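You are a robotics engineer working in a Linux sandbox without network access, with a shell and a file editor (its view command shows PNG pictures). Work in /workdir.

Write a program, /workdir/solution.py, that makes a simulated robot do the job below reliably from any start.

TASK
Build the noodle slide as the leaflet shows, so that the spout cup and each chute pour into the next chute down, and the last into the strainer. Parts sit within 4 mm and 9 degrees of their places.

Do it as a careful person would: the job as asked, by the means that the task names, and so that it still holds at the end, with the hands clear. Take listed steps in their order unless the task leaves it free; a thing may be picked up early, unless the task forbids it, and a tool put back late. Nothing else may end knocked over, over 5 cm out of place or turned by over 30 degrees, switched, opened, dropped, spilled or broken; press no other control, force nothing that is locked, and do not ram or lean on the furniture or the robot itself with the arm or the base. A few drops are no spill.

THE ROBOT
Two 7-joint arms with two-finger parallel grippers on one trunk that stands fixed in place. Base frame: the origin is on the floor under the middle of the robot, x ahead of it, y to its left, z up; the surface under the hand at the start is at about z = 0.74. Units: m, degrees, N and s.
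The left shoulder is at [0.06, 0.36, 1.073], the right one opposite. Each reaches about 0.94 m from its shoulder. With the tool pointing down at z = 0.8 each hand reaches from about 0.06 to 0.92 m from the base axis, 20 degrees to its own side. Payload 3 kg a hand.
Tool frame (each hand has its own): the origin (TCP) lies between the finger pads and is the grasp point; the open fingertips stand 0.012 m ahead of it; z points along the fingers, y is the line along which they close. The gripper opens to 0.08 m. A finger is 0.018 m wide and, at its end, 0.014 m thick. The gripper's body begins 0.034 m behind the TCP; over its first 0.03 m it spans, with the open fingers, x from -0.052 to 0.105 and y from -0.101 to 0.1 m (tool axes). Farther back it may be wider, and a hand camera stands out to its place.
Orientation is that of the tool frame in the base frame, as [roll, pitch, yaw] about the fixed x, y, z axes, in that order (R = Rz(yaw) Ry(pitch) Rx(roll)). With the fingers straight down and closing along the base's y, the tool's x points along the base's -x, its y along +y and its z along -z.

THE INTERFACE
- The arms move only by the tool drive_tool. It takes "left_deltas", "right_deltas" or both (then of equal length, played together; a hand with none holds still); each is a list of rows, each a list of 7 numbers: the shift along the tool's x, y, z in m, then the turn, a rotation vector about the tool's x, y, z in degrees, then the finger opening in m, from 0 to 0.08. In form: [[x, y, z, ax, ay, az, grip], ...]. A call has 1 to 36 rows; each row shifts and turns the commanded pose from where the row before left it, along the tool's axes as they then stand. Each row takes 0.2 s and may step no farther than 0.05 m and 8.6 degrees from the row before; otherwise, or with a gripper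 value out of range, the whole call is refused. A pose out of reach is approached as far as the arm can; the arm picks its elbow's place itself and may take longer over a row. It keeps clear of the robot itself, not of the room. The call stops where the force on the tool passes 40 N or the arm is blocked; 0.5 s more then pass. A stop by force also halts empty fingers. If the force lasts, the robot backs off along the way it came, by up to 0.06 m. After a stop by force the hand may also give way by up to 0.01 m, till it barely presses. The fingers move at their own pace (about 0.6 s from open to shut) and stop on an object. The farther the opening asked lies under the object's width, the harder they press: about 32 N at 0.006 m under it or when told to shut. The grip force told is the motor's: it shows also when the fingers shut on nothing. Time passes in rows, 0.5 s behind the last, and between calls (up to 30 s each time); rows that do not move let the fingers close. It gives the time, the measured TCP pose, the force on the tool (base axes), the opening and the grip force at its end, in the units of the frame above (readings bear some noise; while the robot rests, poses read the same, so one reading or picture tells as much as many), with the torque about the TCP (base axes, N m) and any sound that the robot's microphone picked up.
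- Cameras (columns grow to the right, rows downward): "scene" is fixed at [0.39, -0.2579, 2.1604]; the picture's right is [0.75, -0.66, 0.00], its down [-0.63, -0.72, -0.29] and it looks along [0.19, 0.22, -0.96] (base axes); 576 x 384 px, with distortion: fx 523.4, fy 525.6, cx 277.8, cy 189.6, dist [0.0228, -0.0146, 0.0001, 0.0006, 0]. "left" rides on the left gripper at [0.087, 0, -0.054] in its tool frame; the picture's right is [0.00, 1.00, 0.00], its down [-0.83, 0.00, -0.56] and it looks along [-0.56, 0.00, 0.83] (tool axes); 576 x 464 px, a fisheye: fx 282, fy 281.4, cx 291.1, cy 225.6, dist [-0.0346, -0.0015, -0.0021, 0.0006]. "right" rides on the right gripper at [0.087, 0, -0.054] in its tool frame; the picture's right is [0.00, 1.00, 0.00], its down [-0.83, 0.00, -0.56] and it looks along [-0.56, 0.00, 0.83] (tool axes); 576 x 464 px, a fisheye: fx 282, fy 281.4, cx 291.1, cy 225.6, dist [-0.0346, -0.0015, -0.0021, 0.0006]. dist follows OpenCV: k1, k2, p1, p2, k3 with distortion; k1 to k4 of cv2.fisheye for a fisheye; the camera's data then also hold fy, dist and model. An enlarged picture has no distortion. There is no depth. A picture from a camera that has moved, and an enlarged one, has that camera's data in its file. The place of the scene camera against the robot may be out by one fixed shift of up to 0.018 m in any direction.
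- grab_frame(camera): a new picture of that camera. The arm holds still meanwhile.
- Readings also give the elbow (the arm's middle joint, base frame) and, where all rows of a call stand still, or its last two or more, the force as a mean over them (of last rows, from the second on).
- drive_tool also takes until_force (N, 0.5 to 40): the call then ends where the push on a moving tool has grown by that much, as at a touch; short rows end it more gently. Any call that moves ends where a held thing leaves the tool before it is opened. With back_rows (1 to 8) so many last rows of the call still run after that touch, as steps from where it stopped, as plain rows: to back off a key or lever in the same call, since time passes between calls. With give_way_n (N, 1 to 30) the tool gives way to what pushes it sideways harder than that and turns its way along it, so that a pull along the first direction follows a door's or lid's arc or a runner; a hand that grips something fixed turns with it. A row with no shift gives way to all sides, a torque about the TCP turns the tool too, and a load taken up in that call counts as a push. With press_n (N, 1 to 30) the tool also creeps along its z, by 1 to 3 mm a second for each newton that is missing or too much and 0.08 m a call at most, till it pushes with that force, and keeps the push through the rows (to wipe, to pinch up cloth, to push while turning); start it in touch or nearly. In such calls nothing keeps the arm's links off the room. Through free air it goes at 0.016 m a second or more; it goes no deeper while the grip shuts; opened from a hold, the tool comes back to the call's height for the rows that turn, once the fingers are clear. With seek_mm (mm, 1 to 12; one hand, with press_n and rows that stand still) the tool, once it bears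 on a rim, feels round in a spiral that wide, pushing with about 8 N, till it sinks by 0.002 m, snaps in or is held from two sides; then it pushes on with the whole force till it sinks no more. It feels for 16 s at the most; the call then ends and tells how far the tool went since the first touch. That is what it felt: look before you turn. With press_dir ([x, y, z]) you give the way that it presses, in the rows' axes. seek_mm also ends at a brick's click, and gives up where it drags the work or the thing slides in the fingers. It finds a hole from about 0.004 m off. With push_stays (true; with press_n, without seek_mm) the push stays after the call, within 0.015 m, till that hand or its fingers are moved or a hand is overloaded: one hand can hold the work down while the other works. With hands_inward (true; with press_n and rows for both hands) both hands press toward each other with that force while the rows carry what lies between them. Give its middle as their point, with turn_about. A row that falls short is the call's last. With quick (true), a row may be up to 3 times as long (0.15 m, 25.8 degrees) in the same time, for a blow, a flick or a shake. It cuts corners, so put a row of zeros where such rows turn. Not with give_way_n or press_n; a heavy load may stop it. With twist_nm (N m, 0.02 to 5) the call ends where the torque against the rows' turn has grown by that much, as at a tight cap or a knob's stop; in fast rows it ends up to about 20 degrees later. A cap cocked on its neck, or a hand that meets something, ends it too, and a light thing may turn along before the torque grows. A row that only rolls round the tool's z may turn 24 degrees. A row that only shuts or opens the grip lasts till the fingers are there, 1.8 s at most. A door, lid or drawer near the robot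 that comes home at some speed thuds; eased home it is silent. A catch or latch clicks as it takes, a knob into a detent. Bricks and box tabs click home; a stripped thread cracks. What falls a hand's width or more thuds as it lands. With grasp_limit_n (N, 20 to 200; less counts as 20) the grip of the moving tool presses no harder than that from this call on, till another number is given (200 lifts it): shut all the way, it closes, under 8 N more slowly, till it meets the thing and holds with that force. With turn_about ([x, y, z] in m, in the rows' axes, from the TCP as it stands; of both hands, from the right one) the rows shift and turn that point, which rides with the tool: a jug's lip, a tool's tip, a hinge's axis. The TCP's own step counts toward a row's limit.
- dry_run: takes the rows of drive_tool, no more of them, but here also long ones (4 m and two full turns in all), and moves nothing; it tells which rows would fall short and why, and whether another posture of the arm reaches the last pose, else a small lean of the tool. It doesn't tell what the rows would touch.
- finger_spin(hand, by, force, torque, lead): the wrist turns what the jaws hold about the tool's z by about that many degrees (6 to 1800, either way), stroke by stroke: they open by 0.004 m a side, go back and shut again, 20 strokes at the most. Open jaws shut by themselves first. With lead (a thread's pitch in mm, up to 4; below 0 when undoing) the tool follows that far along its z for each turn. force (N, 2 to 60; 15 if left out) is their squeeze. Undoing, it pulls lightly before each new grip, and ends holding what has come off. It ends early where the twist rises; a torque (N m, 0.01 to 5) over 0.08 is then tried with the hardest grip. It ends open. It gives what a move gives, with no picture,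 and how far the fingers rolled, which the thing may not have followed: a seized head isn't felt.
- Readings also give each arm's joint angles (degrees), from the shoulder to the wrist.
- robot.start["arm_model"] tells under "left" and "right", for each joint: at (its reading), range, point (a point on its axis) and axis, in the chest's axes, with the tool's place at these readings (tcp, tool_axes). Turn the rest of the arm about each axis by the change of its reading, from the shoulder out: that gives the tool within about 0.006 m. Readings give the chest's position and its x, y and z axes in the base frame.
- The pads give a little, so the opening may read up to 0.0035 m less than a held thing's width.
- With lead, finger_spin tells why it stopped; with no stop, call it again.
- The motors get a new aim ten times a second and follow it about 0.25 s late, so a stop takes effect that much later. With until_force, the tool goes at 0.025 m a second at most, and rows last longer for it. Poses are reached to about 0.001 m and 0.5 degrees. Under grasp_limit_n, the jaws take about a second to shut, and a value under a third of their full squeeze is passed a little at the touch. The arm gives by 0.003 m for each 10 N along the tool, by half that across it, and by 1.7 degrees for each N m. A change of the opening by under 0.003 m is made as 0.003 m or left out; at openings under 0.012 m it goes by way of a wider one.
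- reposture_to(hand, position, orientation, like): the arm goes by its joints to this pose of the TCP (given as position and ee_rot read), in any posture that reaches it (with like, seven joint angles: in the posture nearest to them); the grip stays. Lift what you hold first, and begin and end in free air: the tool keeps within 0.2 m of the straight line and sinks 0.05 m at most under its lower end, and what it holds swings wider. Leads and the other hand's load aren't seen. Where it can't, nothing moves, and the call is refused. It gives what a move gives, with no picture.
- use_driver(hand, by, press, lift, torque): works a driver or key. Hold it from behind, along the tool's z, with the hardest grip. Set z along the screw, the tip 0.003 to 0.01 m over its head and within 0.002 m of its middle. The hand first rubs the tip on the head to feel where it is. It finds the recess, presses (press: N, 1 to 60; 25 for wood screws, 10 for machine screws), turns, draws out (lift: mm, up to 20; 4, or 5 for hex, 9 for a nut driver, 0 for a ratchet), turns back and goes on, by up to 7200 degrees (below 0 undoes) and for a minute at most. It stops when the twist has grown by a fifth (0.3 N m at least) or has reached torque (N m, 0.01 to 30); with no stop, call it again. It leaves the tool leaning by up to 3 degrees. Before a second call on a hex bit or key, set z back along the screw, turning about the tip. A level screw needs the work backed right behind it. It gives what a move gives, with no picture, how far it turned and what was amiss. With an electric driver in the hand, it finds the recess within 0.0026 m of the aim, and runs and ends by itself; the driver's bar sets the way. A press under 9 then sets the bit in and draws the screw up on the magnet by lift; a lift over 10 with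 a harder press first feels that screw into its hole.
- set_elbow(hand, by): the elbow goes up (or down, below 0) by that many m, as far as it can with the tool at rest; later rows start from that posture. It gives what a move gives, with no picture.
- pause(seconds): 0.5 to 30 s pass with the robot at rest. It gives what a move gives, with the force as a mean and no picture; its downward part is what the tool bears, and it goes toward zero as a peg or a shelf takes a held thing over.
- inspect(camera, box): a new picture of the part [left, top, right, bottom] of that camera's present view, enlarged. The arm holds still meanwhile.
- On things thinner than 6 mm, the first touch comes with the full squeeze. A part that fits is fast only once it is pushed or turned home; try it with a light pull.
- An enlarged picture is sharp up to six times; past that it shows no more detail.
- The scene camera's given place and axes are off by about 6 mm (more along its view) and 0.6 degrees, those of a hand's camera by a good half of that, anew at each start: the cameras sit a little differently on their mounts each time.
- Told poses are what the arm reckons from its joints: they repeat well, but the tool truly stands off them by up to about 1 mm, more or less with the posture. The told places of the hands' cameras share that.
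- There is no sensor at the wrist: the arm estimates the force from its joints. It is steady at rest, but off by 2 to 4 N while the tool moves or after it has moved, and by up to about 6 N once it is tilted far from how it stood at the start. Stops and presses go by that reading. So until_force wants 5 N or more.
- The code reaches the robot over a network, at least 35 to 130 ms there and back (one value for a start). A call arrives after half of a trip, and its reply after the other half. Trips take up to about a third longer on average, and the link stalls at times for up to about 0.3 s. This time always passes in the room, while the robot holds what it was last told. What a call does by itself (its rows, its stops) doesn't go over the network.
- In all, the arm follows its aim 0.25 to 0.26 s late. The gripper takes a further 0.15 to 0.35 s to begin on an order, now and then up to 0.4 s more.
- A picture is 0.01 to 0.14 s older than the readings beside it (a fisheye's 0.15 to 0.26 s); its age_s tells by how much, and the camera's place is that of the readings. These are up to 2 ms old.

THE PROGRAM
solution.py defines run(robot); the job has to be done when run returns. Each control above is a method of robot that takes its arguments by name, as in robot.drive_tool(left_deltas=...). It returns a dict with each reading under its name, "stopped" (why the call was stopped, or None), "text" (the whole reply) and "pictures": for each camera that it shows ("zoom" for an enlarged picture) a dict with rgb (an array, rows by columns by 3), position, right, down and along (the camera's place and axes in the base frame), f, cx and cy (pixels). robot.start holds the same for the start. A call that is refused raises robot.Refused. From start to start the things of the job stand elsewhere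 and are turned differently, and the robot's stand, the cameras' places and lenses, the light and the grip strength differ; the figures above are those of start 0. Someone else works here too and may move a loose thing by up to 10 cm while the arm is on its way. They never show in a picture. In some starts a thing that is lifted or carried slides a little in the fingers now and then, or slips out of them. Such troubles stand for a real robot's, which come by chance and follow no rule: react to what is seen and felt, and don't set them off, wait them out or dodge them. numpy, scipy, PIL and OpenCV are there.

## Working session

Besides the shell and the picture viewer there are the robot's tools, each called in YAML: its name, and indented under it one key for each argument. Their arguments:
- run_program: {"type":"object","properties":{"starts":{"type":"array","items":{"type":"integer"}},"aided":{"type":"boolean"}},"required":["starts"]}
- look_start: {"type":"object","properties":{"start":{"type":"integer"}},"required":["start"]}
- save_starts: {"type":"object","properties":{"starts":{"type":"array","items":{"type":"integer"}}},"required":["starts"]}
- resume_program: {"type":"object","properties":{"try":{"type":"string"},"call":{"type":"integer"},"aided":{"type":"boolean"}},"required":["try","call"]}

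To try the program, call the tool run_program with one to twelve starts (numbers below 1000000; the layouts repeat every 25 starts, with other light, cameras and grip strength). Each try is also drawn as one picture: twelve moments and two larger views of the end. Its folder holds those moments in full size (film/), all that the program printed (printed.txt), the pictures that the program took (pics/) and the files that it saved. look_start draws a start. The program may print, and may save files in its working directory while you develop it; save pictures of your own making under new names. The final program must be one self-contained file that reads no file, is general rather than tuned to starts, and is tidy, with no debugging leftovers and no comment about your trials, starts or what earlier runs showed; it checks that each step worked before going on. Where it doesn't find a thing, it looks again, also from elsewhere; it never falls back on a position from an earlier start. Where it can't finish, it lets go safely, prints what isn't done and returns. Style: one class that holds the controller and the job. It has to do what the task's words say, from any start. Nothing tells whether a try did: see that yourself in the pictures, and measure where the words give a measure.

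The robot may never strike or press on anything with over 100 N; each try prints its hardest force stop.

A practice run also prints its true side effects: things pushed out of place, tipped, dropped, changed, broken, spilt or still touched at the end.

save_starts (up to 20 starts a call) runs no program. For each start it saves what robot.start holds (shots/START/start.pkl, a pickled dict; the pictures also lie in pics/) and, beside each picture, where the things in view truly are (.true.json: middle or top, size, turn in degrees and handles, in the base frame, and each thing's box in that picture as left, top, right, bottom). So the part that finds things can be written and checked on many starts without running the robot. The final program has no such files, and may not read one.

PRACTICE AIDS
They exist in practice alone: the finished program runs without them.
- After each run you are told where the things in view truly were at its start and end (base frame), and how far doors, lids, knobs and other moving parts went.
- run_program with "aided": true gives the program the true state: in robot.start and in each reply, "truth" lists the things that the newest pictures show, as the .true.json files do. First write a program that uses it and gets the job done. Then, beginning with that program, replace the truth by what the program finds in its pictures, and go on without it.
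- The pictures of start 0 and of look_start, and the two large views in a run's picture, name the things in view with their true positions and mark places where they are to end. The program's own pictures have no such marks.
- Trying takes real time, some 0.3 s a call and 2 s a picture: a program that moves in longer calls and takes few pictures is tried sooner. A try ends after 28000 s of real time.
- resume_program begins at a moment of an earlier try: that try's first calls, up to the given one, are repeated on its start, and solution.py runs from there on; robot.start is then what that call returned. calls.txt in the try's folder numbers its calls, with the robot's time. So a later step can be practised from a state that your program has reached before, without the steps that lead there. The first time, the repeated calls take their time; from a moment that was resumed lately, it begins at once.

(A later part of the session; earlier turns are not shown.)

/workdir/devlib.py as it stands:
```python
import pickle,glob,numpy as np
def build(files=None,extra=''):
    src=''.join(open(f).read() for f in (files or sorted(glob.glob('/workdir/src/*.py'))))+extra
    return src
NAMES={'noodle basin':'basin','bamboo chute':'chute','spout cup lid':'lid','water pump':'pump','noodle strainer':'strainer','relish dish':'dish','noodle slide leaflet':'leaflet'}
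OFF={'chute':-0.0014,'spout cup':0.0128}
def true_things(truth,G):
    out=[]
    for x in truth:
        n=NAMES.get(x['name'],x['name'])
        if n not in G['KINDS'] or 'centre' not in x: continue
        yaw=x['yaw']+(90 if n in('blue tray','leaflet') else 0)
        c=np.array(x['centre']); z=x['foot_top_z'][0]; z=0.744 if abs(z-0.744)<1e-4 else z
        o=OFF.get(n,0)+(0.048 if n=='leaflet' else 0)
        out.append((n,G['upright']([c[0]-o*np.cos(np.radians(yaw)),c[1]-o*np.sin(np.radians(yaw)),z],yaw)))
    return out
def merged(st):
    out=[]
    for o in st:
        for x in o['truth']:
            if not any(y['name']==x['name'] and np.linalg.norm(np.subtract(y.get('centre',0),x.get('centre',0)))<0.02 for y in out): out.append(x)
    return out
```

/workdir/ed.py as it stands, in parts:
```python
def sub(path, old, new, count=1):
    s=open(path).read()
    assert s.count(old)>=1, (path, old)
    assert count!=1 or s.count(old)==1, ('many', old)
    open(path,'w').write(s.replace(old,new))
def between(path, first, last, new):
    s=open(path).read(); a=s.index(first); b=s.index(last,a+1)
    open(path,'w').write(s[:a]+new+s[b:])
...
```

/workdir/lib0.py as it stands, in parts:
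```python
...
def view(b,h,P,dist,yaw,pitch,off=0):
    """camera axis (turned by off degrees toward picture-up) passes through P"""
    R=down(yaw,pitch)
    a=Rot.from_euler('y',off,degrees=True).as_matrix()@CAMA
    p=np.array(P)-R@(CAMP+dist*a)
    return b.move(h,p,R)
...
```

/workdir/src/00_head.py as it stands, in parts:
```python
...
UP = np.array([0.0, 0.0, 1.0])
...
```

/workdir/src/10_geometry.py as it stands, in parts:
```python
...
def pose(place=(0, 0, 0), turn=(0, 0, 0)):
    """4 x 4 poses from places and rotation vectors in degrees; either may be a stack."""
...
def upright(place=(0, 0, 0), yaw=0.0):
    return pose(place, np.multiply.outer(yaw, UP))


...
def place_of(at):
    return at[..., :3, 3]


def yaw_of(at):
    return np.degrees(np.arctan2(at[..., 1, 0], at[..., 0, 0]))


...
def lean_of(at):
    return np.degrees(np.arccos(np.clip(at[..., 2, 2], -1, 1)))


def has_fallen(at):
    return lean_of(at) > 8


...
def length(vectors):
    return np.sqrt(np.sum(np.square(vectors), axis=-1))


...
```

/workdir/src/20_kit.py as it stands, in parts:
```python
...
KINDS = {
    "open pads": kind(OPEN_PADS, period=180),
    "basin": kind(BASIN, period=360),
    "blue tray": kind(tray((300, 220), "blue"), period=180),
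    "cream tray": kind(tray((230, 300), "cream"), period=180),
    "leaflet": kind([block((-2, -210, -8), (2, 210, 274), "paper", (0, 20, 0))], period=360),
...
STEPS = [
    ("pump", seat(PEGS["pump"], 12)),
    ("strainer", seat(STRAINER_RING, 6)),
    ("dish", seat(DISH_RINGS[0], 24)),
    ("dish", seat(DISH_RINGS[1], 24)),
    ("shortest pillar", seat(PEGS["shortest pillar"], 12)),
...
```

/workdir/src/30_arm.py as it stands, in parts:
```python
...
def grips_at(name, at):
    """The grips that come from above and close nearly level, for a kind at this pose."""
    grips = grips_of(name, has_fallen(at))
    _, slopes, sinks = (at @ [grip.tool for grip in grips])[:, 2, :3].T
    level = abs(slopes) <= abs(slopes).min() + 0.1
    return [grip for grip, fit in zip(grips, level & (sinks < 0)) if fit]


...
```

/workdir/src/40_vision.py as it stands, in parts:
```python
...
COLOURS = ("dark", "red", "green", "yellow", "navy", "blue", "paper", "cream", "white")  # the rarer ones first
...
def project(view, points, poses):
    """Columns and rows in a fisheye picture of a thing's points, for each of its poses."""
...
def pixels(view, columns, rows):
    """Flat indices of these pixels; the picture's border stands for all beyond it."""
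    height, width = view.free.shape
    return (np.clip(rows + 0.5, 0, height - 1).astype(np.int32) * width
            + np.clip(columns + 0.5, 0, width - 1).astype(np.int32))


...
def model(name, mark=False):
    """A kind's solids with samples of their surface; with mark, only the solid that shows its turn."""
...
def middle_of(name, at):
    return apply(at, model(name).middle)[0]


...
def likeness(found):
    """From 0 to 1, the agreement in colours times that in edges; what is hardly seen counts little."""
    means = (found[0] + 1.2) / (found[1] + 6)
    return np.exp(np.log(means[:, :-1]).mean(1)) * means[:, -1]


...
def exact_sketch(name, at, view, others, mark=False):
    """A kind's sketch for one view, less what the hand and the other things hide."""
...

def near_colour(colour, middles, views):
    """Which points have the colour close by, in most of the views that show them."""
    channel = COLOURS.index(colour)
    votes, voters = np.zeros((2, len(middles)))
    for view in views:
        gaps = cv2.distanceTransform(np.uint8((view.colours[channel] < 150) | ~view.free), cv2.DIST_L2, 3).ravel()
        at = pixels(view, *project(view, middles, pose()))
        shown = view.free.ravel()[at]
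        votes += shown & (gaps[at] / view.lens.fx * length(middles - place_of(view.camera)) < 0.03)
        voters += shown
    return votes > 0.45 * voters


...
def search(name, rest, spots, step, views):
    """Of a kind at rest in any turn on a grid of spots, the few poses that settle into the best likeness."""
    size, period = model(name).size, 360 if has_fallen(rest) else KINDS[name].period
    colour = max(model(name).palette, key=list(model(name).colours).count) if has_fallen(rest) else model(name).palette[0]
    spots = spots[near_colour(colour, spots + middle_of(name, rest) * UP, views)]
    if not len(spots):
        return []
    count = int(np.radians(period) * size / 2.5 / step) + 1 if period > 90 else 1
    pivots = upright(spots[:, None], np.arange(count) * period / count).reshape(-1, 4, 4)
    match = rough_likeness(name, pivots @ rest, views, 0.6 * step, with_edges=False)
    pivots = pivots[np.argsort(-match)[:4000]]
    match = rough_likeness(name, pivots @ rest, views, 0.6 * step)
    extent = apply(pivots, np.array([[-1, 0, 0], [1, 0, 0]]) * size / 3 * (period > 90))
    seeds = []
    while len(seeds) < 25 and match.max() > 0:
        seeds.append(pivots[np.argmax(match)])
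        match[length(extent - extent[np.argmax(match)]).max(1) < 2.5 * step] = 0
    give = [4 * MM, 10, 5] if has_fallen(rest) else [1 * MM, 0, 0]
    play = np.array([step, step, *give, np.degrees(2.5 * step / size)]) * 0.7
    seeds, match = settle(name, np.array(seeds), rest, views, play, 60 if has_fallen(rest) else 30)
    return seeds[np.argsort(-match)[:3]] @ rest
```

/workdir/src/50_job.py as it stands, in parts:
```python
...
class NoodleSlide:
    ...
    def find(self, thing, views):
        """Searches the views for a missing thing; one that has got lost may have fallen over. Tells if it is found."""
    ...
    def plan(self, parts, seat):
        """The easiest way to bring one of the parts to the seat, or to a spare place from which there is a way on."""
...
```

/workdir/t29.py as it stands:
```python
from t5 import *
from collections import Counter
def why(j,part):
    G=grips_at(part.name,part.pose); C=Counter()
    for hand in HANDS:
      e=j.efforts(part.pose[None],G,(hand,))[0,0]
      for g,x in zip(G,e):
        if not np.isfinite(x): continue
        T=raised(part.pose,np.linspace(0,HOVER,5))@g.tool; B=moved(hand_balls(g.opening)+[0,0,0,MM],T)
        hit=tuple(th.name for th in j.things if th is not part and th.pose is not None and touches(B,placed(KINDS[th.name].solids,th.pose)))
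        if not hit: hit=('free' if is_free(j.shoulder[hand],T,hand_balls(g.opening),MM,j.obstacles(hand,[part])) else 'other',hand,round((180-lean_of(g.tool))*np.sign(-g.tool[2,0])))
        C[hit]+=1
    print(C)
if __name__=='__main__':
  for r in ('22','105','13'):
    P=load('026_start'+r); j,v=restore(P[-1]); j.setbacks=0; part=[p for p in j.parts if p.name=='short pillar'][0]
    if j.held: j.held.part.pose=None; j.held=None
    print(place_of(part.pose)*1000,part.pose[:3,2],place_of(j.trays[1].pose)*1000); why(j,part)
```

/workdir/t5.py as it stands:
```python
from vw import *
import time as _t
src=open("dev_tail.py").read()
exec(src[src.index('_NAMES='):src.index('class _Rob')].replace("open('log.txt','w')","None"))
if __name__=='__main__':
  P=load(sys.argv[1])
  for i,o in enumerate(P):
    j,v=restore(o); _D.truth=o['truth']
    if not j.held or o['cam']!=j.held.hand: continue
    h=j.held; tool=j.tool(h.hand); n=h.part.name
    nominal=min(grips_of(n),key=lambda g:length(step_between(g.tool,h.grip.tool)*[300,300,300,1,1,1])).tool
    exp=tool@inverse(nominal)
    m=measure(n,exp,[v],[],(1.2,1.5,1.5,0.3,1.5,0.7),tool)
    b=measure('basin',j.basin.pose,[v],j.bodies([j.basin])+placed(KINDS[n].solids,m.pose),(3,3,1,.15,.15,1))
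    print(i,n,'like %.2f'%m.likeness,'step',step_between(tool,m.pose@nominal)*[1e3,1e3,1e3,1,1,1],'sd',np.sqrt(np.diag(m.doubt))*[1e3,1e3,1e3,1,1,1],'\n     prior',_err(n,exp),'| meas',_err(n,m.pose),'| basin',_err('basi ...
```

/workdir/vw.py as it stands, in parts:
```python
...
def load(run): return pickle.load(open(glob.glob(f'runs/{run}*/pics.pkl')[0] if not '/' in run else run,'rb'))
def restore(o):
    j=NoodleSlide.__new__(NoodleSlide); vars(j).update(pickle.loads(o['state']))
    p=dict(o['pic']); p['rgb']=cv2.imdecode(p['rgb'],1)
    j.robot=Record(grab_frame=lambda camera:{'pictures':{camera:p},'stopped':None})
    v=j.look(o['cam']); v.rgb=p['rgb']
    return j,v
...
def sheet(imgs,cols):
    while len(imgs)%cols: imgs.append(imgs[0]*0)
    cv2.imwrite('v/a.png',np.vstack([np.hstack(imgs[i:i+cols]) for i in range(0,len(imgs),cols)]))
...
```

```bash
cd /workdir && cat > t34.py <<'E'
from t29 import *
for r in ('128','227'):
  P=load('037_start'+r) if r=='128' else None
  if not P: continue
  j,v=restore(P[-1]); j.setbacks=0
  for p in j.things: print(p.name,None if p.pose is None else (np.round(place_of(p.pose)*1000),round(yaw_of(p.pose)),round(lean_of(p.pose))),p.seat is not None)
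  part=[p for p in j.parts if p.name=='strainer'][0]
  print(part.pose[:3,2],len(grips_at(part.name,part.pose)))
  why(j,part)
E
python3 t34.py; grep -n "RAISES\|!!\|DROP\|find ('str\|plan str" runs/037_start128/log.txt | cut -c1-200 | head -12;  grep -n "RAISES\|!!\|DROP\|find ('str\|plan str" runs/037_start227/log.txt | cut -c1-200 | head -22; tail -22 runs/037_start227/log.txt | cut -c1-200
```

```text
basin (array([735.,  51., 740.]), 22, 0) False
blue tray (array([ 745., -268.,  742.]), -3, 0) False
cream tray (array([706., 349., 740.]), 0, 0) False
leaflet (array([1078.,    2.,  740.]), 1, 0) False
tallest pillar (array([621., 465., 744.]), -5, 0) False
chute (array([705., 243., 744.]), 0, 0) False
chute (array([705., 319., 744.]), 0, 0) False
chute (array([705., 395., 744.]), 0, 0) False
tall pillar (array([677., 465., 745.]), -1, 0) False
spout cup (array([ 848., -255.,  744.]), 51, 0) False
short pillar (array([733., 465., 745.]), 4, 0) False
strainer None False
pump (array([631.,  14., 752.]), 52, 0) True
lid (array([ 738., -323.,  744.]), -4, 0) False
dish (array([ 657., -313.,  745.]), -5, 0) False
dish (array([ 655., -237.,  745.]), 0, 0) False
shortest pillar (array([789., 465., 745.]), 1, 0) False
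57:  19   36.0    98   find ('strainer', ([0.746, -0.246, 0.743], 'err [ 0.8 -0.1 -0.6] yaw 0.0 lean 0.0/0')) cpu 0.6
85:  26   75.2   159    !!MOVED noodle basin [-89.  40.   0.] to [0.738, 0.039, 0.756] yaw -9.0 -9.0 tilt 0 foot 0.74 [('right', [0.5921, 0.0632, 0.7731]), ('left', [0.6807, 0.4979, 1.1229])]
87:  27   82.4   173    !!MOVED noodle basin [-3. 12.  0.] to [0.735, 0.051, 0.756] yaw -9.0 22.0 tilt 0 foot 0.74 [('right', [0.6012, -0.0133, 0.7744]), ('left', [0.6807, 0.4979, 1.123])]
102:  39  112.0   226  ##DROPS {'strainer': 65, 'pump': 55}
103:  39  112.0   226  ##NO DROP pump
120:  53  129.9   266   plan strainer right final=True effort 0.0 tilt 0 open 80/62 along 0 cpu 0.2
127:  60  143.8   288  ##DROP strainer 65
128:  61  147.9   292  !!MOVED noodle strainer [  5. -11. -54.] to [0.744, -0.241, 0.77] yaw 55.0 39.0 tilt 78 foot 0.724 [('right', [0.7457, -0.2453, 0.8736]), ('left', [0.6807, 0.4979, 1.1228])]
138:  67  164.8   318   find ('strainer', ([1.051, -0.801, 0.741], 'err [ 307.5 -560.5   16.9] yaw 0.0 lean 0.0/78')) cpu 1.2
141:  67  164.8   319   plan_clearing RAISES RuntimeError('there is no way to bring the strainer to its seat')
142:  67  164.8   319  fetch RAISES RuntimeError('there is no way to bring the strainer to its seat')
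144:  67  164.8   320   plan_clearing RAISES RuntimeError('there is no way to bring the strainer to its seat')
57:  19   37.1   103   find ('strainer', ([0.65, -0.212, 0.743], 'err [ 0.4 -0.1 -1. ] yaw 0.0 lean 0.0/0')) cpu 0.7
84:  26   77.4   162    !!MOVED noodle basin [-134.   -1.    0.] to [0.633, 0.011, 0.756] yaw -87.0 -88.0 tilt 0 foot 0.74 [('right', [0.5245, 0.0073, 0.7732]), ('left', [0.6808, 0.5036, 1.1231])]
99:  38  100.3   206  ##DROPS {'strainer': 62, 'dish': 62}
120:  55  121.0   256   plan strainer right final=True effort 0.0 tilt 0 open 80/62 along 0 cpu 0.1
126:  61  134.5   275  ##DROP strainer 62
127:  62  138.5   281  !!MOVED noodle strainer [ 12. -13. -54.] to [0.651, -0.214, 0.77] yaw -9.0 13.0 tilt 78 foot 0.727 [('right', [0.6495, -0.2124, 0.8731]), ('left', [0.6807, 0.5037, 1.1232])]
136:  68  157.1   305   find ('strainer', ([0.894, -0.433, 0.739], 'err [ 243.3 -218.6   12.1] yaw 0.0 lean 0.0/78')) cpu 1.0
138:  68  157.1   305   plan strainer right final=True effort 0.7 tilt -30 open 80/62 along 0 cpu 0.1
142:  71  168.3   334  fetch RAISES RuntimeError('the grip has to be planned anew')
143:  71  168.3   334   plan strainer right final=True effort 1.0 tilt -30 open 80/62 along 0 cpu 0.1
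147:  74  173.4   405  fetch RAISES KeyError('yaw')
182:    if length(d)>4 or abs(x.get('tilt',0)-y.get('tilt',0))>5: _L('!!MOVED',x['name'],d,'to',x['centre'],'yaw',y['yaw'],x['yaw'],'tilt',x.get('tilt'),'foot',x['foot_top_z'][0],[(h,out[h+'_position'
  File "solution.py", line 1699, in f
    if 'clock' in out: _watch(_old,out)
                       ~~~~~~^^^^^^^^^^
  File "solution.py", line 1691, in _watch
    if length(d)>4 or abs(x.get('tilt',0)-y.get('tilt',0))>5: _L('!!MOVED',x['name'],d,'to',x['centre'],'yaw',y['yaw'],x['yaw'],'tilt',x.get('tilt'),'foot',x['foot_top_z'][0],[(h,out[h+'_position']) f
                                                                                                              ~^^^^^^^
KeyError: 'yaw'

  74  173.4   408  END pump [ 0.8 -0.2  0. ] yaw -2.999999999999986 tilt 0
  74  173.4   408  END strainer [  85.1 -279.6  -19. ] yaw 0 tilt 78
  74  173.4   408  END dish [ -75.9 -280.6  -20. ] yaw 0 tilt 0
  74  173.4   408  END dish [ -63.3 -215.8  -20. ] yaw 0 tilt 0
  74  173.4   408  END shortest pillar [169.9 503.9  -8. ] yaw 0.0 tilt 0
  74  173.4   408  END chute [ 95.3 279.9 -43. ] yaw -90.0 tilt 0
  74  173.4   408  END short pillar [ 28.3 549.4  -8. ] yaw 0.0 tilt 0
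  74  173.4   408  END chute [  9.7 327.4 -92. ] yaw -180.0 tilt 0
  74  173.4   408  END tall pillar [-81.1 458.4  -8. ] yaw 0.0 tilt 0
  74  173.4   408  END chute [ -43.7  239.5 -141. ] yaw 90.0 tilt 0
  74  173.4   408  END tallest pillar [-131.3  346.6   -8. ] yaw 0.0 tilt 0
  74  173.4   408  END spout cup [ 117.9 -330.3 -178. ] yaw 35.0 tilt 0
  74  173.4   408  END lid [  32.7 -445.4 -233.2] yaw 0 tilt 0
  74  173.4   408  wall 408 cpu 30Traceback (most recent call last):
  File "/workdir/t34.py", line 8, in <module>
    print(part.pose[:3,2],len(grips_at(part.name,part.pose)))
          ~~~~~~~~~^^^^^^
TypeError: 'NoneType' object is not subscriptable
```

```bash
cd /workdir && cat t30.py; cat vw.py; sed -n 128,139p runs/037_start128/log.txt | cut -c1-200; sed -n 127,147p runs/037_start227/log.txt | cut -c1-200
```

```text
from t5 import *
import vw, time as _t
P=load('029_start106'); ex=examine
def e2(n,at,v,o):
    m=ex(n,at,v,o); print('   ',round(m.likeness,2),round(m.share,2),middle_of(n,m.pose)*1000,m.pose[:3,2]); return m
vw.examine=e2
for idx in ((15,16),(17,18),(19,20),(15,16,17,18)):
    js=[restore(P[i]) for i in idx]; j=js[-1][0]
    part=[p for p in j.parts if p.name=='pump'][0]; t0=_t.time()
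    r=j.find(part,[v for _,v in js])
    print(idx,r,r and (middle_of('pump',part.pose)*1000,part.pose[:3,2]),_t.time()-t0)
print(j.leaflet.pose, part.last_seen)
from devlib import *
import sys,time
exec(build())
np.set_printoptions(precision=2,suppress=True,linewidth=200)
def load(run): return pickle.load(open(glob.glob(f'runs/{run}*/pics.pkl')[0] if not '/' in run else run,'rb'))
def restore(o):
    j=NoodleSlide.__new__(NoodleSlide); vars(j).update(pickle.loads(o['state']))
    p=dict(o['pic']); p['rgb']=cv2.imdecode(p['rgb'],1)
    j.robot=Record(grab_frame=lambda camera:{'pictures':{camera:p},'stopped':None})
    v=j.look(o['cam']); v.rgb=p['rgb']
    return j,v
def overlay(img,v,name,at,S,col,others=[]):
    d=exact_sketch(name,at,v,others)
    for c,r in zip(*project(v,d.points,at)): cv2.circle(img,(int((c+.5)*S*4),int((r+.5)*S*4)),3,col,-1,cv2.LINE_AA,2)
def draw(o,S=2,names=None,box=None):
    j,v=restore(o)
    img=cv2.resize(v.rgb[...,::-1].copy(),None,fx=S,fy=S,interpolation=cv2.INTER_CUBIC)
    for t in j.things:
        at=t.pose
        if j.held and t is j.held.part: at=j.tool(j.held.hand)@inverse(j.held.grip.tool)
        if names is None or t.name in names: overlay(img,v,t.name,at,S,(0,0,255) if j.held and t is j.held.part else (255,0,255),j.solids([t]))
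    if box: img=img[box[1]*S:box[3]*S,box[0]*S:box[2]*S]
    cv2.putText(img,str(o['call']),(5,20),0,0.7,(0,255,255),2)
    return img
def sheet(imgs,cols):
    while len(imgs)%cols: imgs.append(imgs[0]*0)
    cv2.imwrite('v/a.png',np.vstack([np.hstack(imgs[i:i+cols]) for i in range(0,len(imgs),cols)]))
if __name__=='__main__':
    P=load(sys.argv[1]); idx=[int(i) for i in sys.argv[2].split()]
    S=int(sys.argv[3]); cols=int(sys.argv[4]); box=eval(sys.argv[5]) if len(sys.argv)>5 else None
    names=sys.argv[6].split(',') if len(sys.argv)>6 else None
    sheet([draw(P[i],S,names,box) for i in idx],cols)
  61  147.9   292  !!MOVED noodle strainer [  5. -11. -54.] to [0.744, -0.241, 0.77] yaw 55.0 39.0 tilt 78 foot 0.724 [('right', [0.7457, -0.2453, 0.8736]), ('left', [0.6807, 0.4979, 1.1228])]
  64  160.5   305   drive left 18 {} [732.4  23.  979.3] F [ 0.2 -0.5  0.7] w 0.08 N 0.0 stop: None [] ('DJ', array([-38.9,  15.6,  56.7,  -0.3, -50.6,   1.5,  25.6]), [-15.8, 53.4, 56.7, 79.4, -28.5,
  65  160.5   309   PIC 16 left
  67  164.8   316   PIC 17 left
  67  164.8   317      fit2 strainer like 0.32 share 0.75 step [-0.2  0.1 -0.4  0.   0.  -0. ] err [ 313.8 -566.5   16.9] yaw 0.0 lean 0.0/78
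  67  164.8   317      fit2 strainer like 0.30 share 1.00 step [-0.3 -0.2  0.2  0.   0.   0. ] err [ 204.9 -216.1   14.1] yaw 0.0 lean 0.0/78
  67  164.8   317      fit2 strainer like 0.33 share 0.78 step [ 0.1  0.1  0.2 -0.   0.   0. ] err [ 307.5 -560.5   16.9] yaw 0.0 lean 0.0/78
  67  164.8   317      fit2 strainer like 0.31 share 1.00 step [ 0.4 -1.1 -0.1 -0.3  0.1 -0.1] err [ 208.8 -204.5   37. ] yaw 0.0 lean 81.2/78
  67  164.8   317      fit2 strainer like 0.31 share 1.00 step [-0.   0.3 -0.3  0.2  0.2  0. ] err [ 205.9 -204.7   39.8] yaw 0.0 lean 82.9/78
  67  164.8   318      fit2 strainer like 0.33 share 1.00 step [-0.5 -0.4  0.1  0.1  0.4  0. ] err [ 200.8 -201.9   38.6] yaw 0.0 lean 79.8/78
  67  164.8   318   find ('strainer', ([1.051, -0.801, 0.741], 'err [ 307.5 -560.5   16.9] yaw 0.0 lean 0.0/78')) cpu 1.2
  67  164.8   318  look_for strainer cpu 1.4
  62  138.5   281  !!MOVED noodle strainer [ 12. -13. -54.] to [0.651, -0.214, 0.77] yaw -9.0 13.0 tilt 78 foot 0.727 [('right', [0.6495, -0.2124, 0.8731]), ('left', [0.6807, 0.5037, 1.1232])]
  66  151.7   296   PIC 16 left
  68  157.1   304   PIC 17 left
  68  157.1   304      fit2 strainer like 0.35 share 0.72 step [ 0.4  0.2 -0.3 -0.  -0.  -0. ] err [ 243.3 -218.6   12.1] yaw 0.0 lean 0.0/78
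  68  157.1   304      fit2 strainer like 0.34 share 0.73 step [ 0.6  0.1 -0.1 -0.  -0.  -0. ] err [ 243.7 -219.4   11.6] yaw 0.0 lean 0.0/78
  68  157.1   304      fit2 strainer like 0.34 share 0.74 step [ 0.8  0.6 -0.3 -0.  -0.  -0. ] err [ 241.7 -217.2   12.9] yaw 0.0 lean 0.0/78
  68  157.1   305      fit2 strainer like 0.38 share 0.78 step [ 0.1 -0.2  0.2  0.5  1.2  0.1] err [ 196.3 -298.4   34.9] yaw 0.0 lean 80.0/78
  68  157.1   305      fit2 strainer like 0.36 share 0.58 step [-0.2  0.4 -0.4 -0.1 -0.3 -0. ] err [ 246.8 -217.1   37.6] yaw 0.0 lean 73.3/78
  68  157.1   305      fit2 strainer like 0.33 share 0.58 step [ 0.4 -1.2 -0.8 -0.3 -1.5 -0.1] err [ 249.6 -214.5   34.6] yaw 0.0 lean 70.9/78
  68  157.1   305   find ('strainer', ([0.894, -0.433, 0.739], 'err [ 243.3 -218.6   12.1] yaw 0.0 lean 0.0/78')) cpu 1.0
  68  157.1   305  look_for strainer cpu 1.3
  68  157.1   305   plan strainer right final=True effort 0.7 tilt -30 open 80/62 along 0 cpu 0.1
  71  168.3   334   PIC 18 right
  71  168.3   334     fit1 strainer like 0.11 share 1.00 step [-0.8 -7.7 -0.1  0.   0.  -0. ] err [ 243.7 -226.3   12. ] yaw 0.0 lean 0.0/78
  71  168.3   334     exam strainer like 0.11 share 1.00 step [-0.8 -7.7 -0.1  0.   0.  -0. ] err [ 243.7 -226.3   12. ] yaw 0.0 lean 0.0/78
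  71  168.3   334  fetch RAISES RuntimeError('the grip has to be planned anew')
  71  168.3   334   plan strainer right final=True effort 1.0 tilt -30 open 80/62 along 0 cpu 0.1
  73  170.2   362   PIC 19 right
  73  170.2   362     fit1 strainer like 0.15 share 1.00 step [-1.2 -5.5 -0.1  0.  -0.  -0. ] err [ 243.3 -231.9   12. ] yaw 0.0 lean 0.0/78
  73  170.2   362     exam strainer like 0.15 share 1.00 step [-1.2 -5.5 -0.1  0.  -0.  -0. ] err [ 243.3 -231.9   12. ] yaw 0.0 lean 0.0/78
  74  173.4   405  fetch RAISES KeyError('yaw')
```

```bash
cd /workdir && cat > t34.py <<'E'
from t5 import *
imgs=[]
for r in ('128','227'):
  P=load('037_start'+r)
  for i in (16,17):
    j,v=restore(P[i]); imgs+= [v.rgb[...,::-1].copy(), cv2.cvtColor(v.colours[COLOURS.index('yellow')],cv2.COLOR_GRAY2BGR)]
imgs=[cv2.resize(i,None,fx=.7,fy=.7,interpolation=cv2.INTER_AREA) for i in imgs]
sheet(imgs,4)
E
python3 t34.py
cat > t35.py <<'E'
import glob,re,collections,numpy as np
S=collections.defaultdict(list); F=collections.defaultdict(list)
for f in sorted(glob.glob('runs/0[23]*/log.txt')):
    last=[]
    for l in open(f):
        m=re.search(r'exam (.*?) like ([\d.]+) share ([\d.]+).*err \[([^]]*)\]',l)
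        if m and np.linalg.norm([float(x) for x in m[4].split()])<4: S[m[1]].append(float(m[2]))
        m=re.search(r'fit\d (.*?) like ([\d.]+) share ([\d.]+).*err \[([^]]*)\]',l)
        if m: last.append((m[1],float(m[2]),np.linalg.norm([float(x) for x in m[4].split()][:2])))
        m=re.search(r"find \('(.*?)',",l)
        if m:
            c=[x for x in last if x[0]==m[1]]; last=[]
            t=[x[1] for x in c if x[2]<6]; w=[x[1] for x in c if x[2]>30]
            F[m[1]].append((max(t,default=0),max(w,default=0),f[5:18]))
        if 'PIC' in l: last=[]
for k,v in S.items(): print('hover',k,len(v),np.percentile(v,[0,2,10,50]).round(2))
for k,v in F.items():
    t=[x[0] for x in v if x[0]]; print('find',k,len(v),np.percentile(t,[0,2,10,50]).round(2) if t else '', 'false',np.sort([x[1] for x in v])[-5:],'closest',sorted([x for x in v if x[0]],key=lambda x:x[0]-x[1])[:2])
E
python3 t35.py
```

```text
hover pump 56 [0.14 0.17 0.25 0.42]
hover strainer 52 [0.5  0.5  0.54 0.63]
hover dish 93 [0.44 0.5  0.58 0.64]
hover shortest pillar 54 [0.42 0.42 0.45 0.51]
hover chute 155 [0.18 0.2  0.24 0.28]
hover short pillar 50 [0.43 0.44 0.46 0.49]
hover tall pillar 46 [0.42 0.44 0.47 0.52]
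hover tallest pillar 53 [0.39 0.46 0.48 0.59]
hover spout cup 52 [0.23 0.27 0.29 0.5 ]
hover lid 33 [0.56 0.59 0.63 0.7 ]
hover basin 53 [0.47 0.48 0.52 0.59]
find basin 100 [0.42 0.42 0.44 0.49] false [0.1  0.1  0.11 0.11 0.12] closest [(0.44, 0.12, '029_start106/'), (0.42, 0.09, '031_start131/')]
find blue tray 63 [0.32 0.33 0.35 0.46] false [0 0 0 0 0] closest [(0.32, 0, '037_start128/'), (0.34, 0, '027_start7/lo')]
find cream tray 63 [0.44 0.45 0.48 0.52] false [0 0 0 0 0] closest [(0.44, 0, '029_start121/'), (0.46, 0, '029_start118/')]
find leaflet 63  false [0 0 0 0 0] closest []
find tallest pillar 67 [0.48 0.49 0.5  0.57] false [0.21 0.21 0.21 0.22 0.25] closest [(0.49, 0.21, '031_start117/'), (0.51, 0.22, '029_start117/')]
find chute 202 [0.08 0.31 0.38 0.46] false [0.   0.   0.02 0.05 0.14] closest [(0.08, 0, '024_start22/l'), (0.44, 0.14, '025_start13/l')]
find tall pillar 64 [0.46 0.46 0.48 0.53] false [0.14 0.14 0.15 0.15 0.2 ] closest [(0.53, 0.2, '027_start22/l'), (0.52, 0.15, '026_start13/l')]
find spout cup 136 [0.05 0.06 0.07 0.49] false [0.11 0.12 0.12 0.13 0.14] closest [(0.07, 0.04, '026_start2/lo'), (0.07, 0.04, '026_start2/lo')]
find short pillar 74 [0.38 0.39 0.43 0.48] false [0.17 0.17 0.17 0.21 0.22] closest [(0.46, 0.22, '026_start13/l'), (0.43, 0.17, '026_start2/lo')]
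find strainer 64 [0.47 0.47 0.47 0.53] false [0.33 0.33 0.33 0.34 0.38] closest [(0.47, 0.33, '037_start214/'), (0.47, 0.31, '031_start106/')]
find pump 140 [0.29 0.3  0.37 0.48] false [0.11 0.11 0.13 0.14 0.23] closest [(0.5, 0.23, '031_start106/'), (0.29, 0, '029_start135/')]
find lid 61 [0.39 0.45 0.52 0.57] false [0 0 0 0 0] closest [(0.39, 0, '037_start214/'), (0.5, 0, '032_start143/')]
find dish 124 [0.43 0.46 0.51 0.55] false [0. 0. 0. 0. 0.] closest [(0.43, 0, '024_start110/'), (0.46, 0, '031_start117/')]
find shortest pillar 65 [0.3  0.31 0.34 0.39] false [0 0 0 0 0] closest [(0.3, 0, '029_start106/'), (0.31, 0, '029_start121/')]
```

View /workdir/v/a.png

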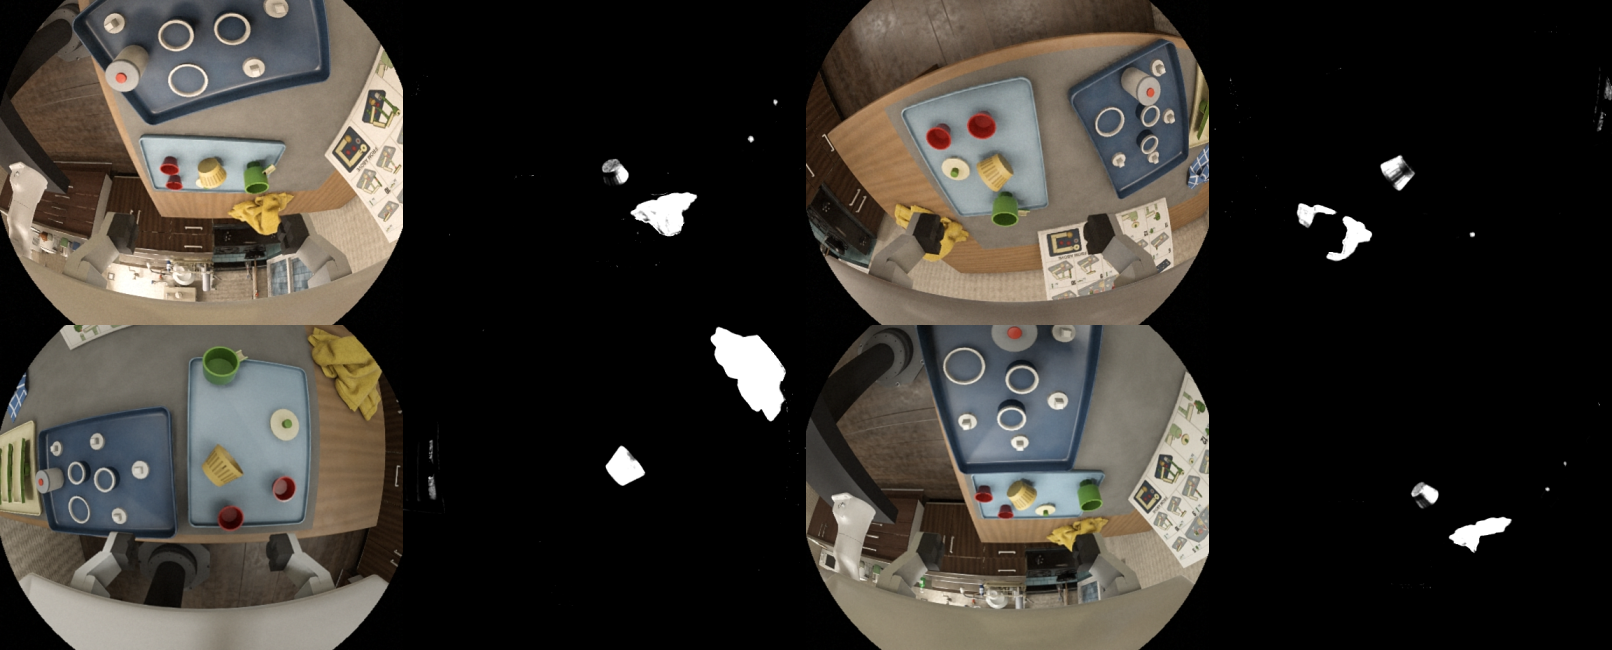

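```bash
cd /workdir && cat > t34.py <<'E'
from t5 import *
import glob
def feats(j,v):
    logs = np.log(cv2.GaussianBlur(v.rgb.astype(np.float32), (0, 0), 0.7) + 8) - j.white[v.hand].astype(np.float32)
    return np.stack([logs[..., 0] - logs[..., 1], logs[..., 2] - logs[..., 1], logs.mean(-1)],-1).reshape(-1,3)
np.set_printoptions(precision=2)
for f in sorted(glob.glob('runs/03[17]*/pics.pkl'))+sorted(glob.glob('runs/029*/pics.pkl')):
  P=load(f); S=[];C=[]
  for o in P[:4]:
    j,v=restore(o); F=feats(j,v)
    for x in o['truth']:
        if x['name']=='noodle strainer':
            at=upright([*x['centre'][:2],x['foot_top_z'][0]]); d=exact_sketch('strainer',at,v,[])
            p=d.patches[d.says[:,0]>0]; S.append(F[pixels(v,*project(v,p,at))])
        if x['name']=='tee':
            m=np.zeros(v.free.shape,bool); b=x['box'] if 'box' in x else None
            c=pixels(v,*project(v,np.array([x['centre']])+np.random.default_rng(0).normal(size=(60,3))*[.02,.02,0],pose())); c=c[v.free.ravel()[c]&(v.colours[3].ravel()[c]>100)]; C.append(F[c])
  S=np.vstack(S); C=np.vstack(C) if C else np.zeros((1,3))
  if not len(C): C=np.zeros((1,3))
  print(f[5:17],'S warm',np.percentile(S[:,0],[10,50,90]),'cool',np.percentile(S[:,1],[5,10,50,90]),'| C warm',np.percentile(C[:,0],[10,50,90]),'cool',np.percentile(C[:,1],[10,50,90]))
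E
python3 t34.py; python3 - <<'E'
import json,glob,collections
C=collections.Counter()
for f in glob.glob('/workdir/shots/*/pics/*scene*.true.json'):
    t=json.load(open(f)); t=t if isinstance(t,list) else t.get('things',t)
    for x in t: C[x['name']]+=1
print(C)
E
```

```text
031_start106 S warm [-0.06  0.12  0.24] cool [-0.68 -0.67 -0.42  0.01] | C warm [0. 0. 0.] cool [0. 0. 0.]
031_start117 S warm [0.06 0.2  0.3 ] cool [-0.78 -0.76 -0.57 -0.19] | C warm [0. 0. 0.] cool [0. 0. 0.]
031_start131 S warm [-0.14  0.11  0.24] cool [-0.65 -0.63 -0.41  0.12] | C warm [0. 0. 0.] cool [0. 0. 0.]
031_start143 S warm [0.06 0.19 0.27] cool [-0.77 -0.75 -0.55 -0.22] | C warm [0. 0. 0.] cool [0. 0. 0.]
037_start128 S warm [0.01 0.19 0.27] cool [-0.76 -0.74 -0.53 -0.12] | C warm [0. 0. 0.] cool [0. 0. 0.]
037_start210 S warm [0.03 0.17 0.27] cool [-0.77 -0.75 -0.5  -0.16] | C warm [0. 0. 0.] cool [0. 0. 0.]
037_start214 S warm [-0.02  0.13  0.21] cool [-0.67 -0.66 -0.45 -0.1 ] | C warm [0. 0. 0.] cool [0. 0. 0.]
037_start227 S warm [0.08 0.18 0.27] cool [-0.75 -0.73 -0.54 -0.27] | C warm [0. 0. 0.] cool [0. 0. 0.]
029_start106 S warm [-0.08  0.12  0.23] cool [-0.68 -0.67 -0.41  0.02] | C warm [0. 0. 0.] cool [0. 0. 0.]
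029_start110 S warm [-0.05  0.15  0.24] cool [-0.7  -0.68 -0.48 -0.05] | C warm [0. 0. 0.] cool [0. 0. 0.]
029_start111 S warm [0.02 0.19 0.27] cool [-0.76 -0.74 -0.54 -0.15] | C warm [0. 0. 0.] cool [0. 0. 0.]
029_start117 S warm [0.05 0.2  0.29] cool [-0.77 -0.76 -0.57 -0.17] | C warm [0. 0. 0.] cool [0. 0. 0.]
029_start118 S warm [0.05 0.18 0.27] cool [-0.74 -0.73 -0.51 -0.16] | C warm [0. 0. 0.] cool [0. 0. 0.]
029_start121 S warm [0.05 0.17 0.28] cool [-0.73 -0.72 -0.53 -0.21] | C warm [0. 0. 0.] cool [0. 0. 0.]
029_start135 S warm [0.02 0.15 0.24] cool [-0.74 -0.73 -0.48 -0.17] | C warm [0. 0. 0.] cool [0. 0. 0.]
029_start22/ S warm [0.03 0.17 0.27] cool [-0.75 -0.73 -0.52 -0.16] | C warm [0. 0. 0.] cool [0. 0. 0.]
Counter({'bamboo chute': 258, 'relish dish': 172, 'noodle basin': 86, 'shortest pillar': 86, 'short pillar': 86, 'tall pillar': 86, 'tallest pillar': 86, 'spout cup': 86, 'spout cup lid': 86, 'water pump': 86, 'noodle strainer': 86, 'cream tray': 84, 'blue tray': 79, 'tea towel': 2, 'yellow t-shirt': 1})
```

```bash
cd /workdir && cat > t34.py <<'E'
from t5 import *
import glob
def feats(j,v):
    logs = np.log(cv2.GaussianBlur(v.rgb.astype(np.float32), (0, 0), 0.7) + 8) - j.white[v.hand].astype(np.float32)
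    return np.stack([logs[..., 0] - logs[..., 1], logs[..., 2] - logs[..., 1], logs.mean(-1)],-1).reshape(-1,3)
np.set_printoptions(precision=2)
for f in sorted(glob.glob('runs/03[17]*/pics.pkl'))+sorted(glob.glob('runs/029*/pics.pkl')):
  P=load(f); C=[];S=[]
  for o in P[:3]:
    j,v=restore(o); F=feats(j,v)
    n,lab,st,_=cv2.connectedComponentsWithStats(np.uint8((v.colours[3]>150)&v.free))
    b=[x['box'] for x in o['truth'] if x['name']=='noodle strainer' and 'box' in x]
    ins=np.zeros(v.free.shape,bool)
    x=[x for x in o['truth'] if x['name']=='noodle strainer']
    if x:
        c,r=project(v,np.array([x[0]['centre']]),pose()); cv2.circle(ins.view(np.uint8),(int(c[0]),int(r[0])),45,1,-1)
    y=(v.colours[3]>150)&v.free
    C.append(F[(y&~ins).ravel()]); S.append(F[(y&ins).ravel()])
  C=np.vstack(C);S=np.vstack(S)
  print(f[5:17],len(S),np.percentile(S[:,1],[1,10,50]),len(C),'C warm',np.percentile(C[:,0],[10,50,90]),'cool',np.percentile(C[:,1],[10,50,75,90]))
E
python3 t34.py
```

```text
031_start106 3258 [-0.75 -0.68 -0.59] 11410 C warm [0.12 0.15 0.22] cool [-0.77 -0.68 -0.62 -0.52]
031_start117 3700 [-0.86 -0.77 -0.66] 17848 C warm [0.16 0.19 0.25] cool [-0.84 -0.76 -0.67 -0.54]
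031_start131 3109 [-0.77 -0.67 -0.58] 10968 C warm [0.11 0.15 0.21] cool [-0.76 -0.67 -0.61 -0.52]
031_start143 3541 [-0.83 -0.75 -0.63] 14557 C warm [0.14 0.17 0.24] cool [-0.84 -0.73 -0.64 -0.51]
037_start128 3424 [-0.81 -0.74 -0.61] 14306 C warm [0.14 0.17 0.22] cool [-0.81 -0.71 -0.61 -0.5 ]
037_start210 3365 [-0.78 -0.74 -0.62] 10173 C warm [0.12 0.16 0.24] cool [-0.8  -0.65 -0.56 -0.44]
037_start214 3119 [-0.72 -0.66 -0.6 ] 13459 C warm [0.1  0.12 0.18] cool [-0.73 -0.62 -0.54 -0.46]
037_start227 4438 [-0.78 -0.73 -0.62] 17808 C warm [0.15 0.18 0.23] cool [-0.81 -0.74 -0.67 -0.54]
029_start106 3224 [-0.75 -0.68 -0.59] 11467 C warm [0.12 0.15 0.21] cool [-0.77 -0.68 -0.62 -0.52]
029_start110 3252 [-0.72 -0.68 -0.59] 9032 C warm [0.1  0.14 0.2 ] cool [-0.76 -0.67 -0.6  -0.5 ]
029_start111 3252 [-0.79 -0.74 -0.64] 12661 C warm [0.15 0.18 0.24] cool [-0.82 -0.73 -0.65 -0.49]
029_start117 3670 [-0.86 -0.77 -0.66] 17775 C warm [0.16 0.19 0.25] cool [-0.84 -0.76 -0.67 -0.54]
029_start118 3469 [-0.79 -0.74 -0.59] 14448 C warm [0.15 0.17 0.23] cool [-0.82 -0.72 -0.64 -0.52]
029_start121 3141 [-0.81 -0.73 -0.62] 14496 C warm [0.14 0.18 0.23] cool [-0.83 -0.74 -0.66 -0.51]
029_start135 3289 [-0.76 -0.73 -0.61] 10036 C warm [0.1  0.15 0.23] cool [-0.79 -0.62 -0.51 -0.42]
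029_start22/ 3545 [-0.78 -0.73 -0.58] 12163 C warm [0.12 0.17 0.23] cool [-0.81 -0.72 -0.6  -0.41]
```

```bash
cd /workdir && cat ed.py && cat > p1.py <<'E'
from ed import *
between(V,'def near_colour(','    return votes > 0.45 * voters\n','''def near_colour(colour, middles, views, clearing=0.0):
    """Which points have the colour close by in most of the views that show them, but not on a ring of this radius."""
    channel, angles = COLOURS.index(colour), np.radians(np.arange(0, 360, 15))[:, None]
    votes, voters = np.zeros((2, len(middles)))
    for view in views:
        gaps = cv2.distanceTransform(np.uint8((view.colours[channel] < 150) | ~view.free), cv2.DIST_L2, 3).ravel()
        columns, rows = project(view, middles, pose())
        at, scale = pixels(view, columns, rows), view.lens.fx / length(middles - place_of(view.camera))
        shown, close = view.free.ravel()[at], gaps[at] < 0.03 * scale
        if clearing:
            about = pixels(view, columns + clearing * scale * np.cos(angles), rows + clearing * scale * np.sin(angles))
            close &= view.colours[channel].ravel()[about].mean(0) < 20
        votes += shown & close
        voters += shown
    return votes > 0.45 * voters
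''')
between(V,'    size, period = model(name).size, 360 if','    if not len(spots):\n','''    shape, period = model(name), 360 if has_fallen(rest) else KINDS[name].period
    size, plain = shape.size, len(shape.palette) == 1 and bool(KINDS[name].holds)
    colour = max(shape.palette, key=list(shape.colours).count) if has_fallen(rest) else shape.palette[0]
    spots = spots[near_colour(colour, spots + middle_of(name, rest) * UP, views, 0.6 * size * plain)]
    if not len(spots):
''')
sub(V,'''    """Of a kind at rest in any turn on a grid of spots, the few poses that settle into the best likeness."""''','''    """Of a kind at rest in any turn on a grid of spots, the few poses that settle into the best likeness.

    A part of one plain colour would match any cloth of that colour, so it has to stand out from what is round it.
    """''')
E
python3 p1.py; cat > t34.py <<'E'
from t5 import *
import vw, time as _t
ex=examine
def e2(n,at,v,o):
    m=ex(n,at,v,o); print('   ',round(m.likeness,2),round(m.share,2),middle_of(n,m.pose)*1000,m.pose[:3,2]); return m
vw.examine=e2
for r in ('128','227'):
  P=load('037_start'+r)
  js=[restore(P[i]) for i in (16,17)]; j=js[-1][0]
  part=[p for p in j.parts if p.name=='strainer'][0]; t0=_t.time()
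  r=j.find(part,[v for _,v in js])
  print(r,r and (middle_of('strainer',part.pose)*1000,part.pose[:3,2]),_t.time()-t0,[x['centre'] for x in P[17]['truth'] if 'strainer' in x['name']])
  if r:
    w=j.plan([part],STEPS[1][1]); print(w and (w.hand,w.final,w.effort))
E
python3 t34.py
```

```text
def sub(path, old, new, count=1):
    s=open(path).read()
    assert s.count(old)>=1, (path, old)
    assert count!=1 or s.count(old)==1, ('many', old)
    open(path,'w').write(s.replace(old,new))
def between(path, first, last, new):
    s=open(path).read(); a=s.index(first); b=s.index(last,a+1)
    open(path,'w').write(s[:a]+new+s[b:])
J='src/50_job.py'; K='src/20_kit.py'; A='src/30_arm.py'; V='src/40_vision.py'; G='src/10_geometry.py'; H='src/00_head.py'Traceback (most recent call last):
  File "/workdir/t34.py", line 1, in <module>
    from t5 import *
  File "/workdir/t5.py", line 1, in <module>
    from vw import *
  File "/workdir/vw.py", line 3, in <module>
    exec(build())
    ~~~~^^^^^^^^^
  File "<string>", line 944
    if not len(spots):
    ^^
IndentationError: expected an indented block after 'if' statement on line 943
```

```bash
cd /workdir && python3 - <<'E'
from ed import *
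sub(V,'    if not len(spots):\n    if not len(spots):\n','    if not len(spots):\n')
sub(V,'    return votes > 0.45 * voters\n    return votes > 0.45 * voters\n','    return votes > 0.45 * voters\n')
E
python3 t34.py
```

```text
    0.22 1.0 [ 852.83 -555.49  761.75] [-0. -0.  1.]
    0.23 1.0 [ 851.72 -552.34  762.84] [ 0. -0.  1.]
    0.23 1.0 [ 856.6  -560.02  760.08] [-0. -0.  1.]
    0.3 1.0 [ 743.48 -240.83  771.68] [ 0.35 -0.91  0.22]
    0.31 1.0 [ 952.18 -444.31  764.94] [-0.45  0.88  0.16]
    0.33 1.0 [ 943.8  -440.12  766.79] [ 0.35 -0.92  0.19]
True (array([ 943.8 , -440.12,  766.79]), array([ 0.35, -0.92,  0.19])) 1.0445640087127686 [[0.744, -0.241, 0.77]]
None
    0.14 1.0 [ 656.05 -214.41  765.29] [-0. -0.  1.]
    0.15 1.0 [ 655.22 -216.62  763.52] [ 0. -0.  1.]
    0.15 1.0 [ 655.01 -215.9   765.12] [ 0. -0.  1.]
    0.45 1.0 [ 650.73 -213.2   770.26] [ 0.66 -0.72  0.21]
    0.43 1.0 [ 650.76 -213.18  770.22] [ 0.66 -0.72  0.21]
    0.45 1.0 [ 650.71 -213.21  770.19] [ 0.66 -0.72  0.21]
True (array([ 650.73, -213.2 ,  770.26]), array([ 0.66, -0.72,  0.21])) 0.6327056884765625 [[0.651, -0.214, 0.77]]
('right', False, np.float64(7.015418608898779))
```

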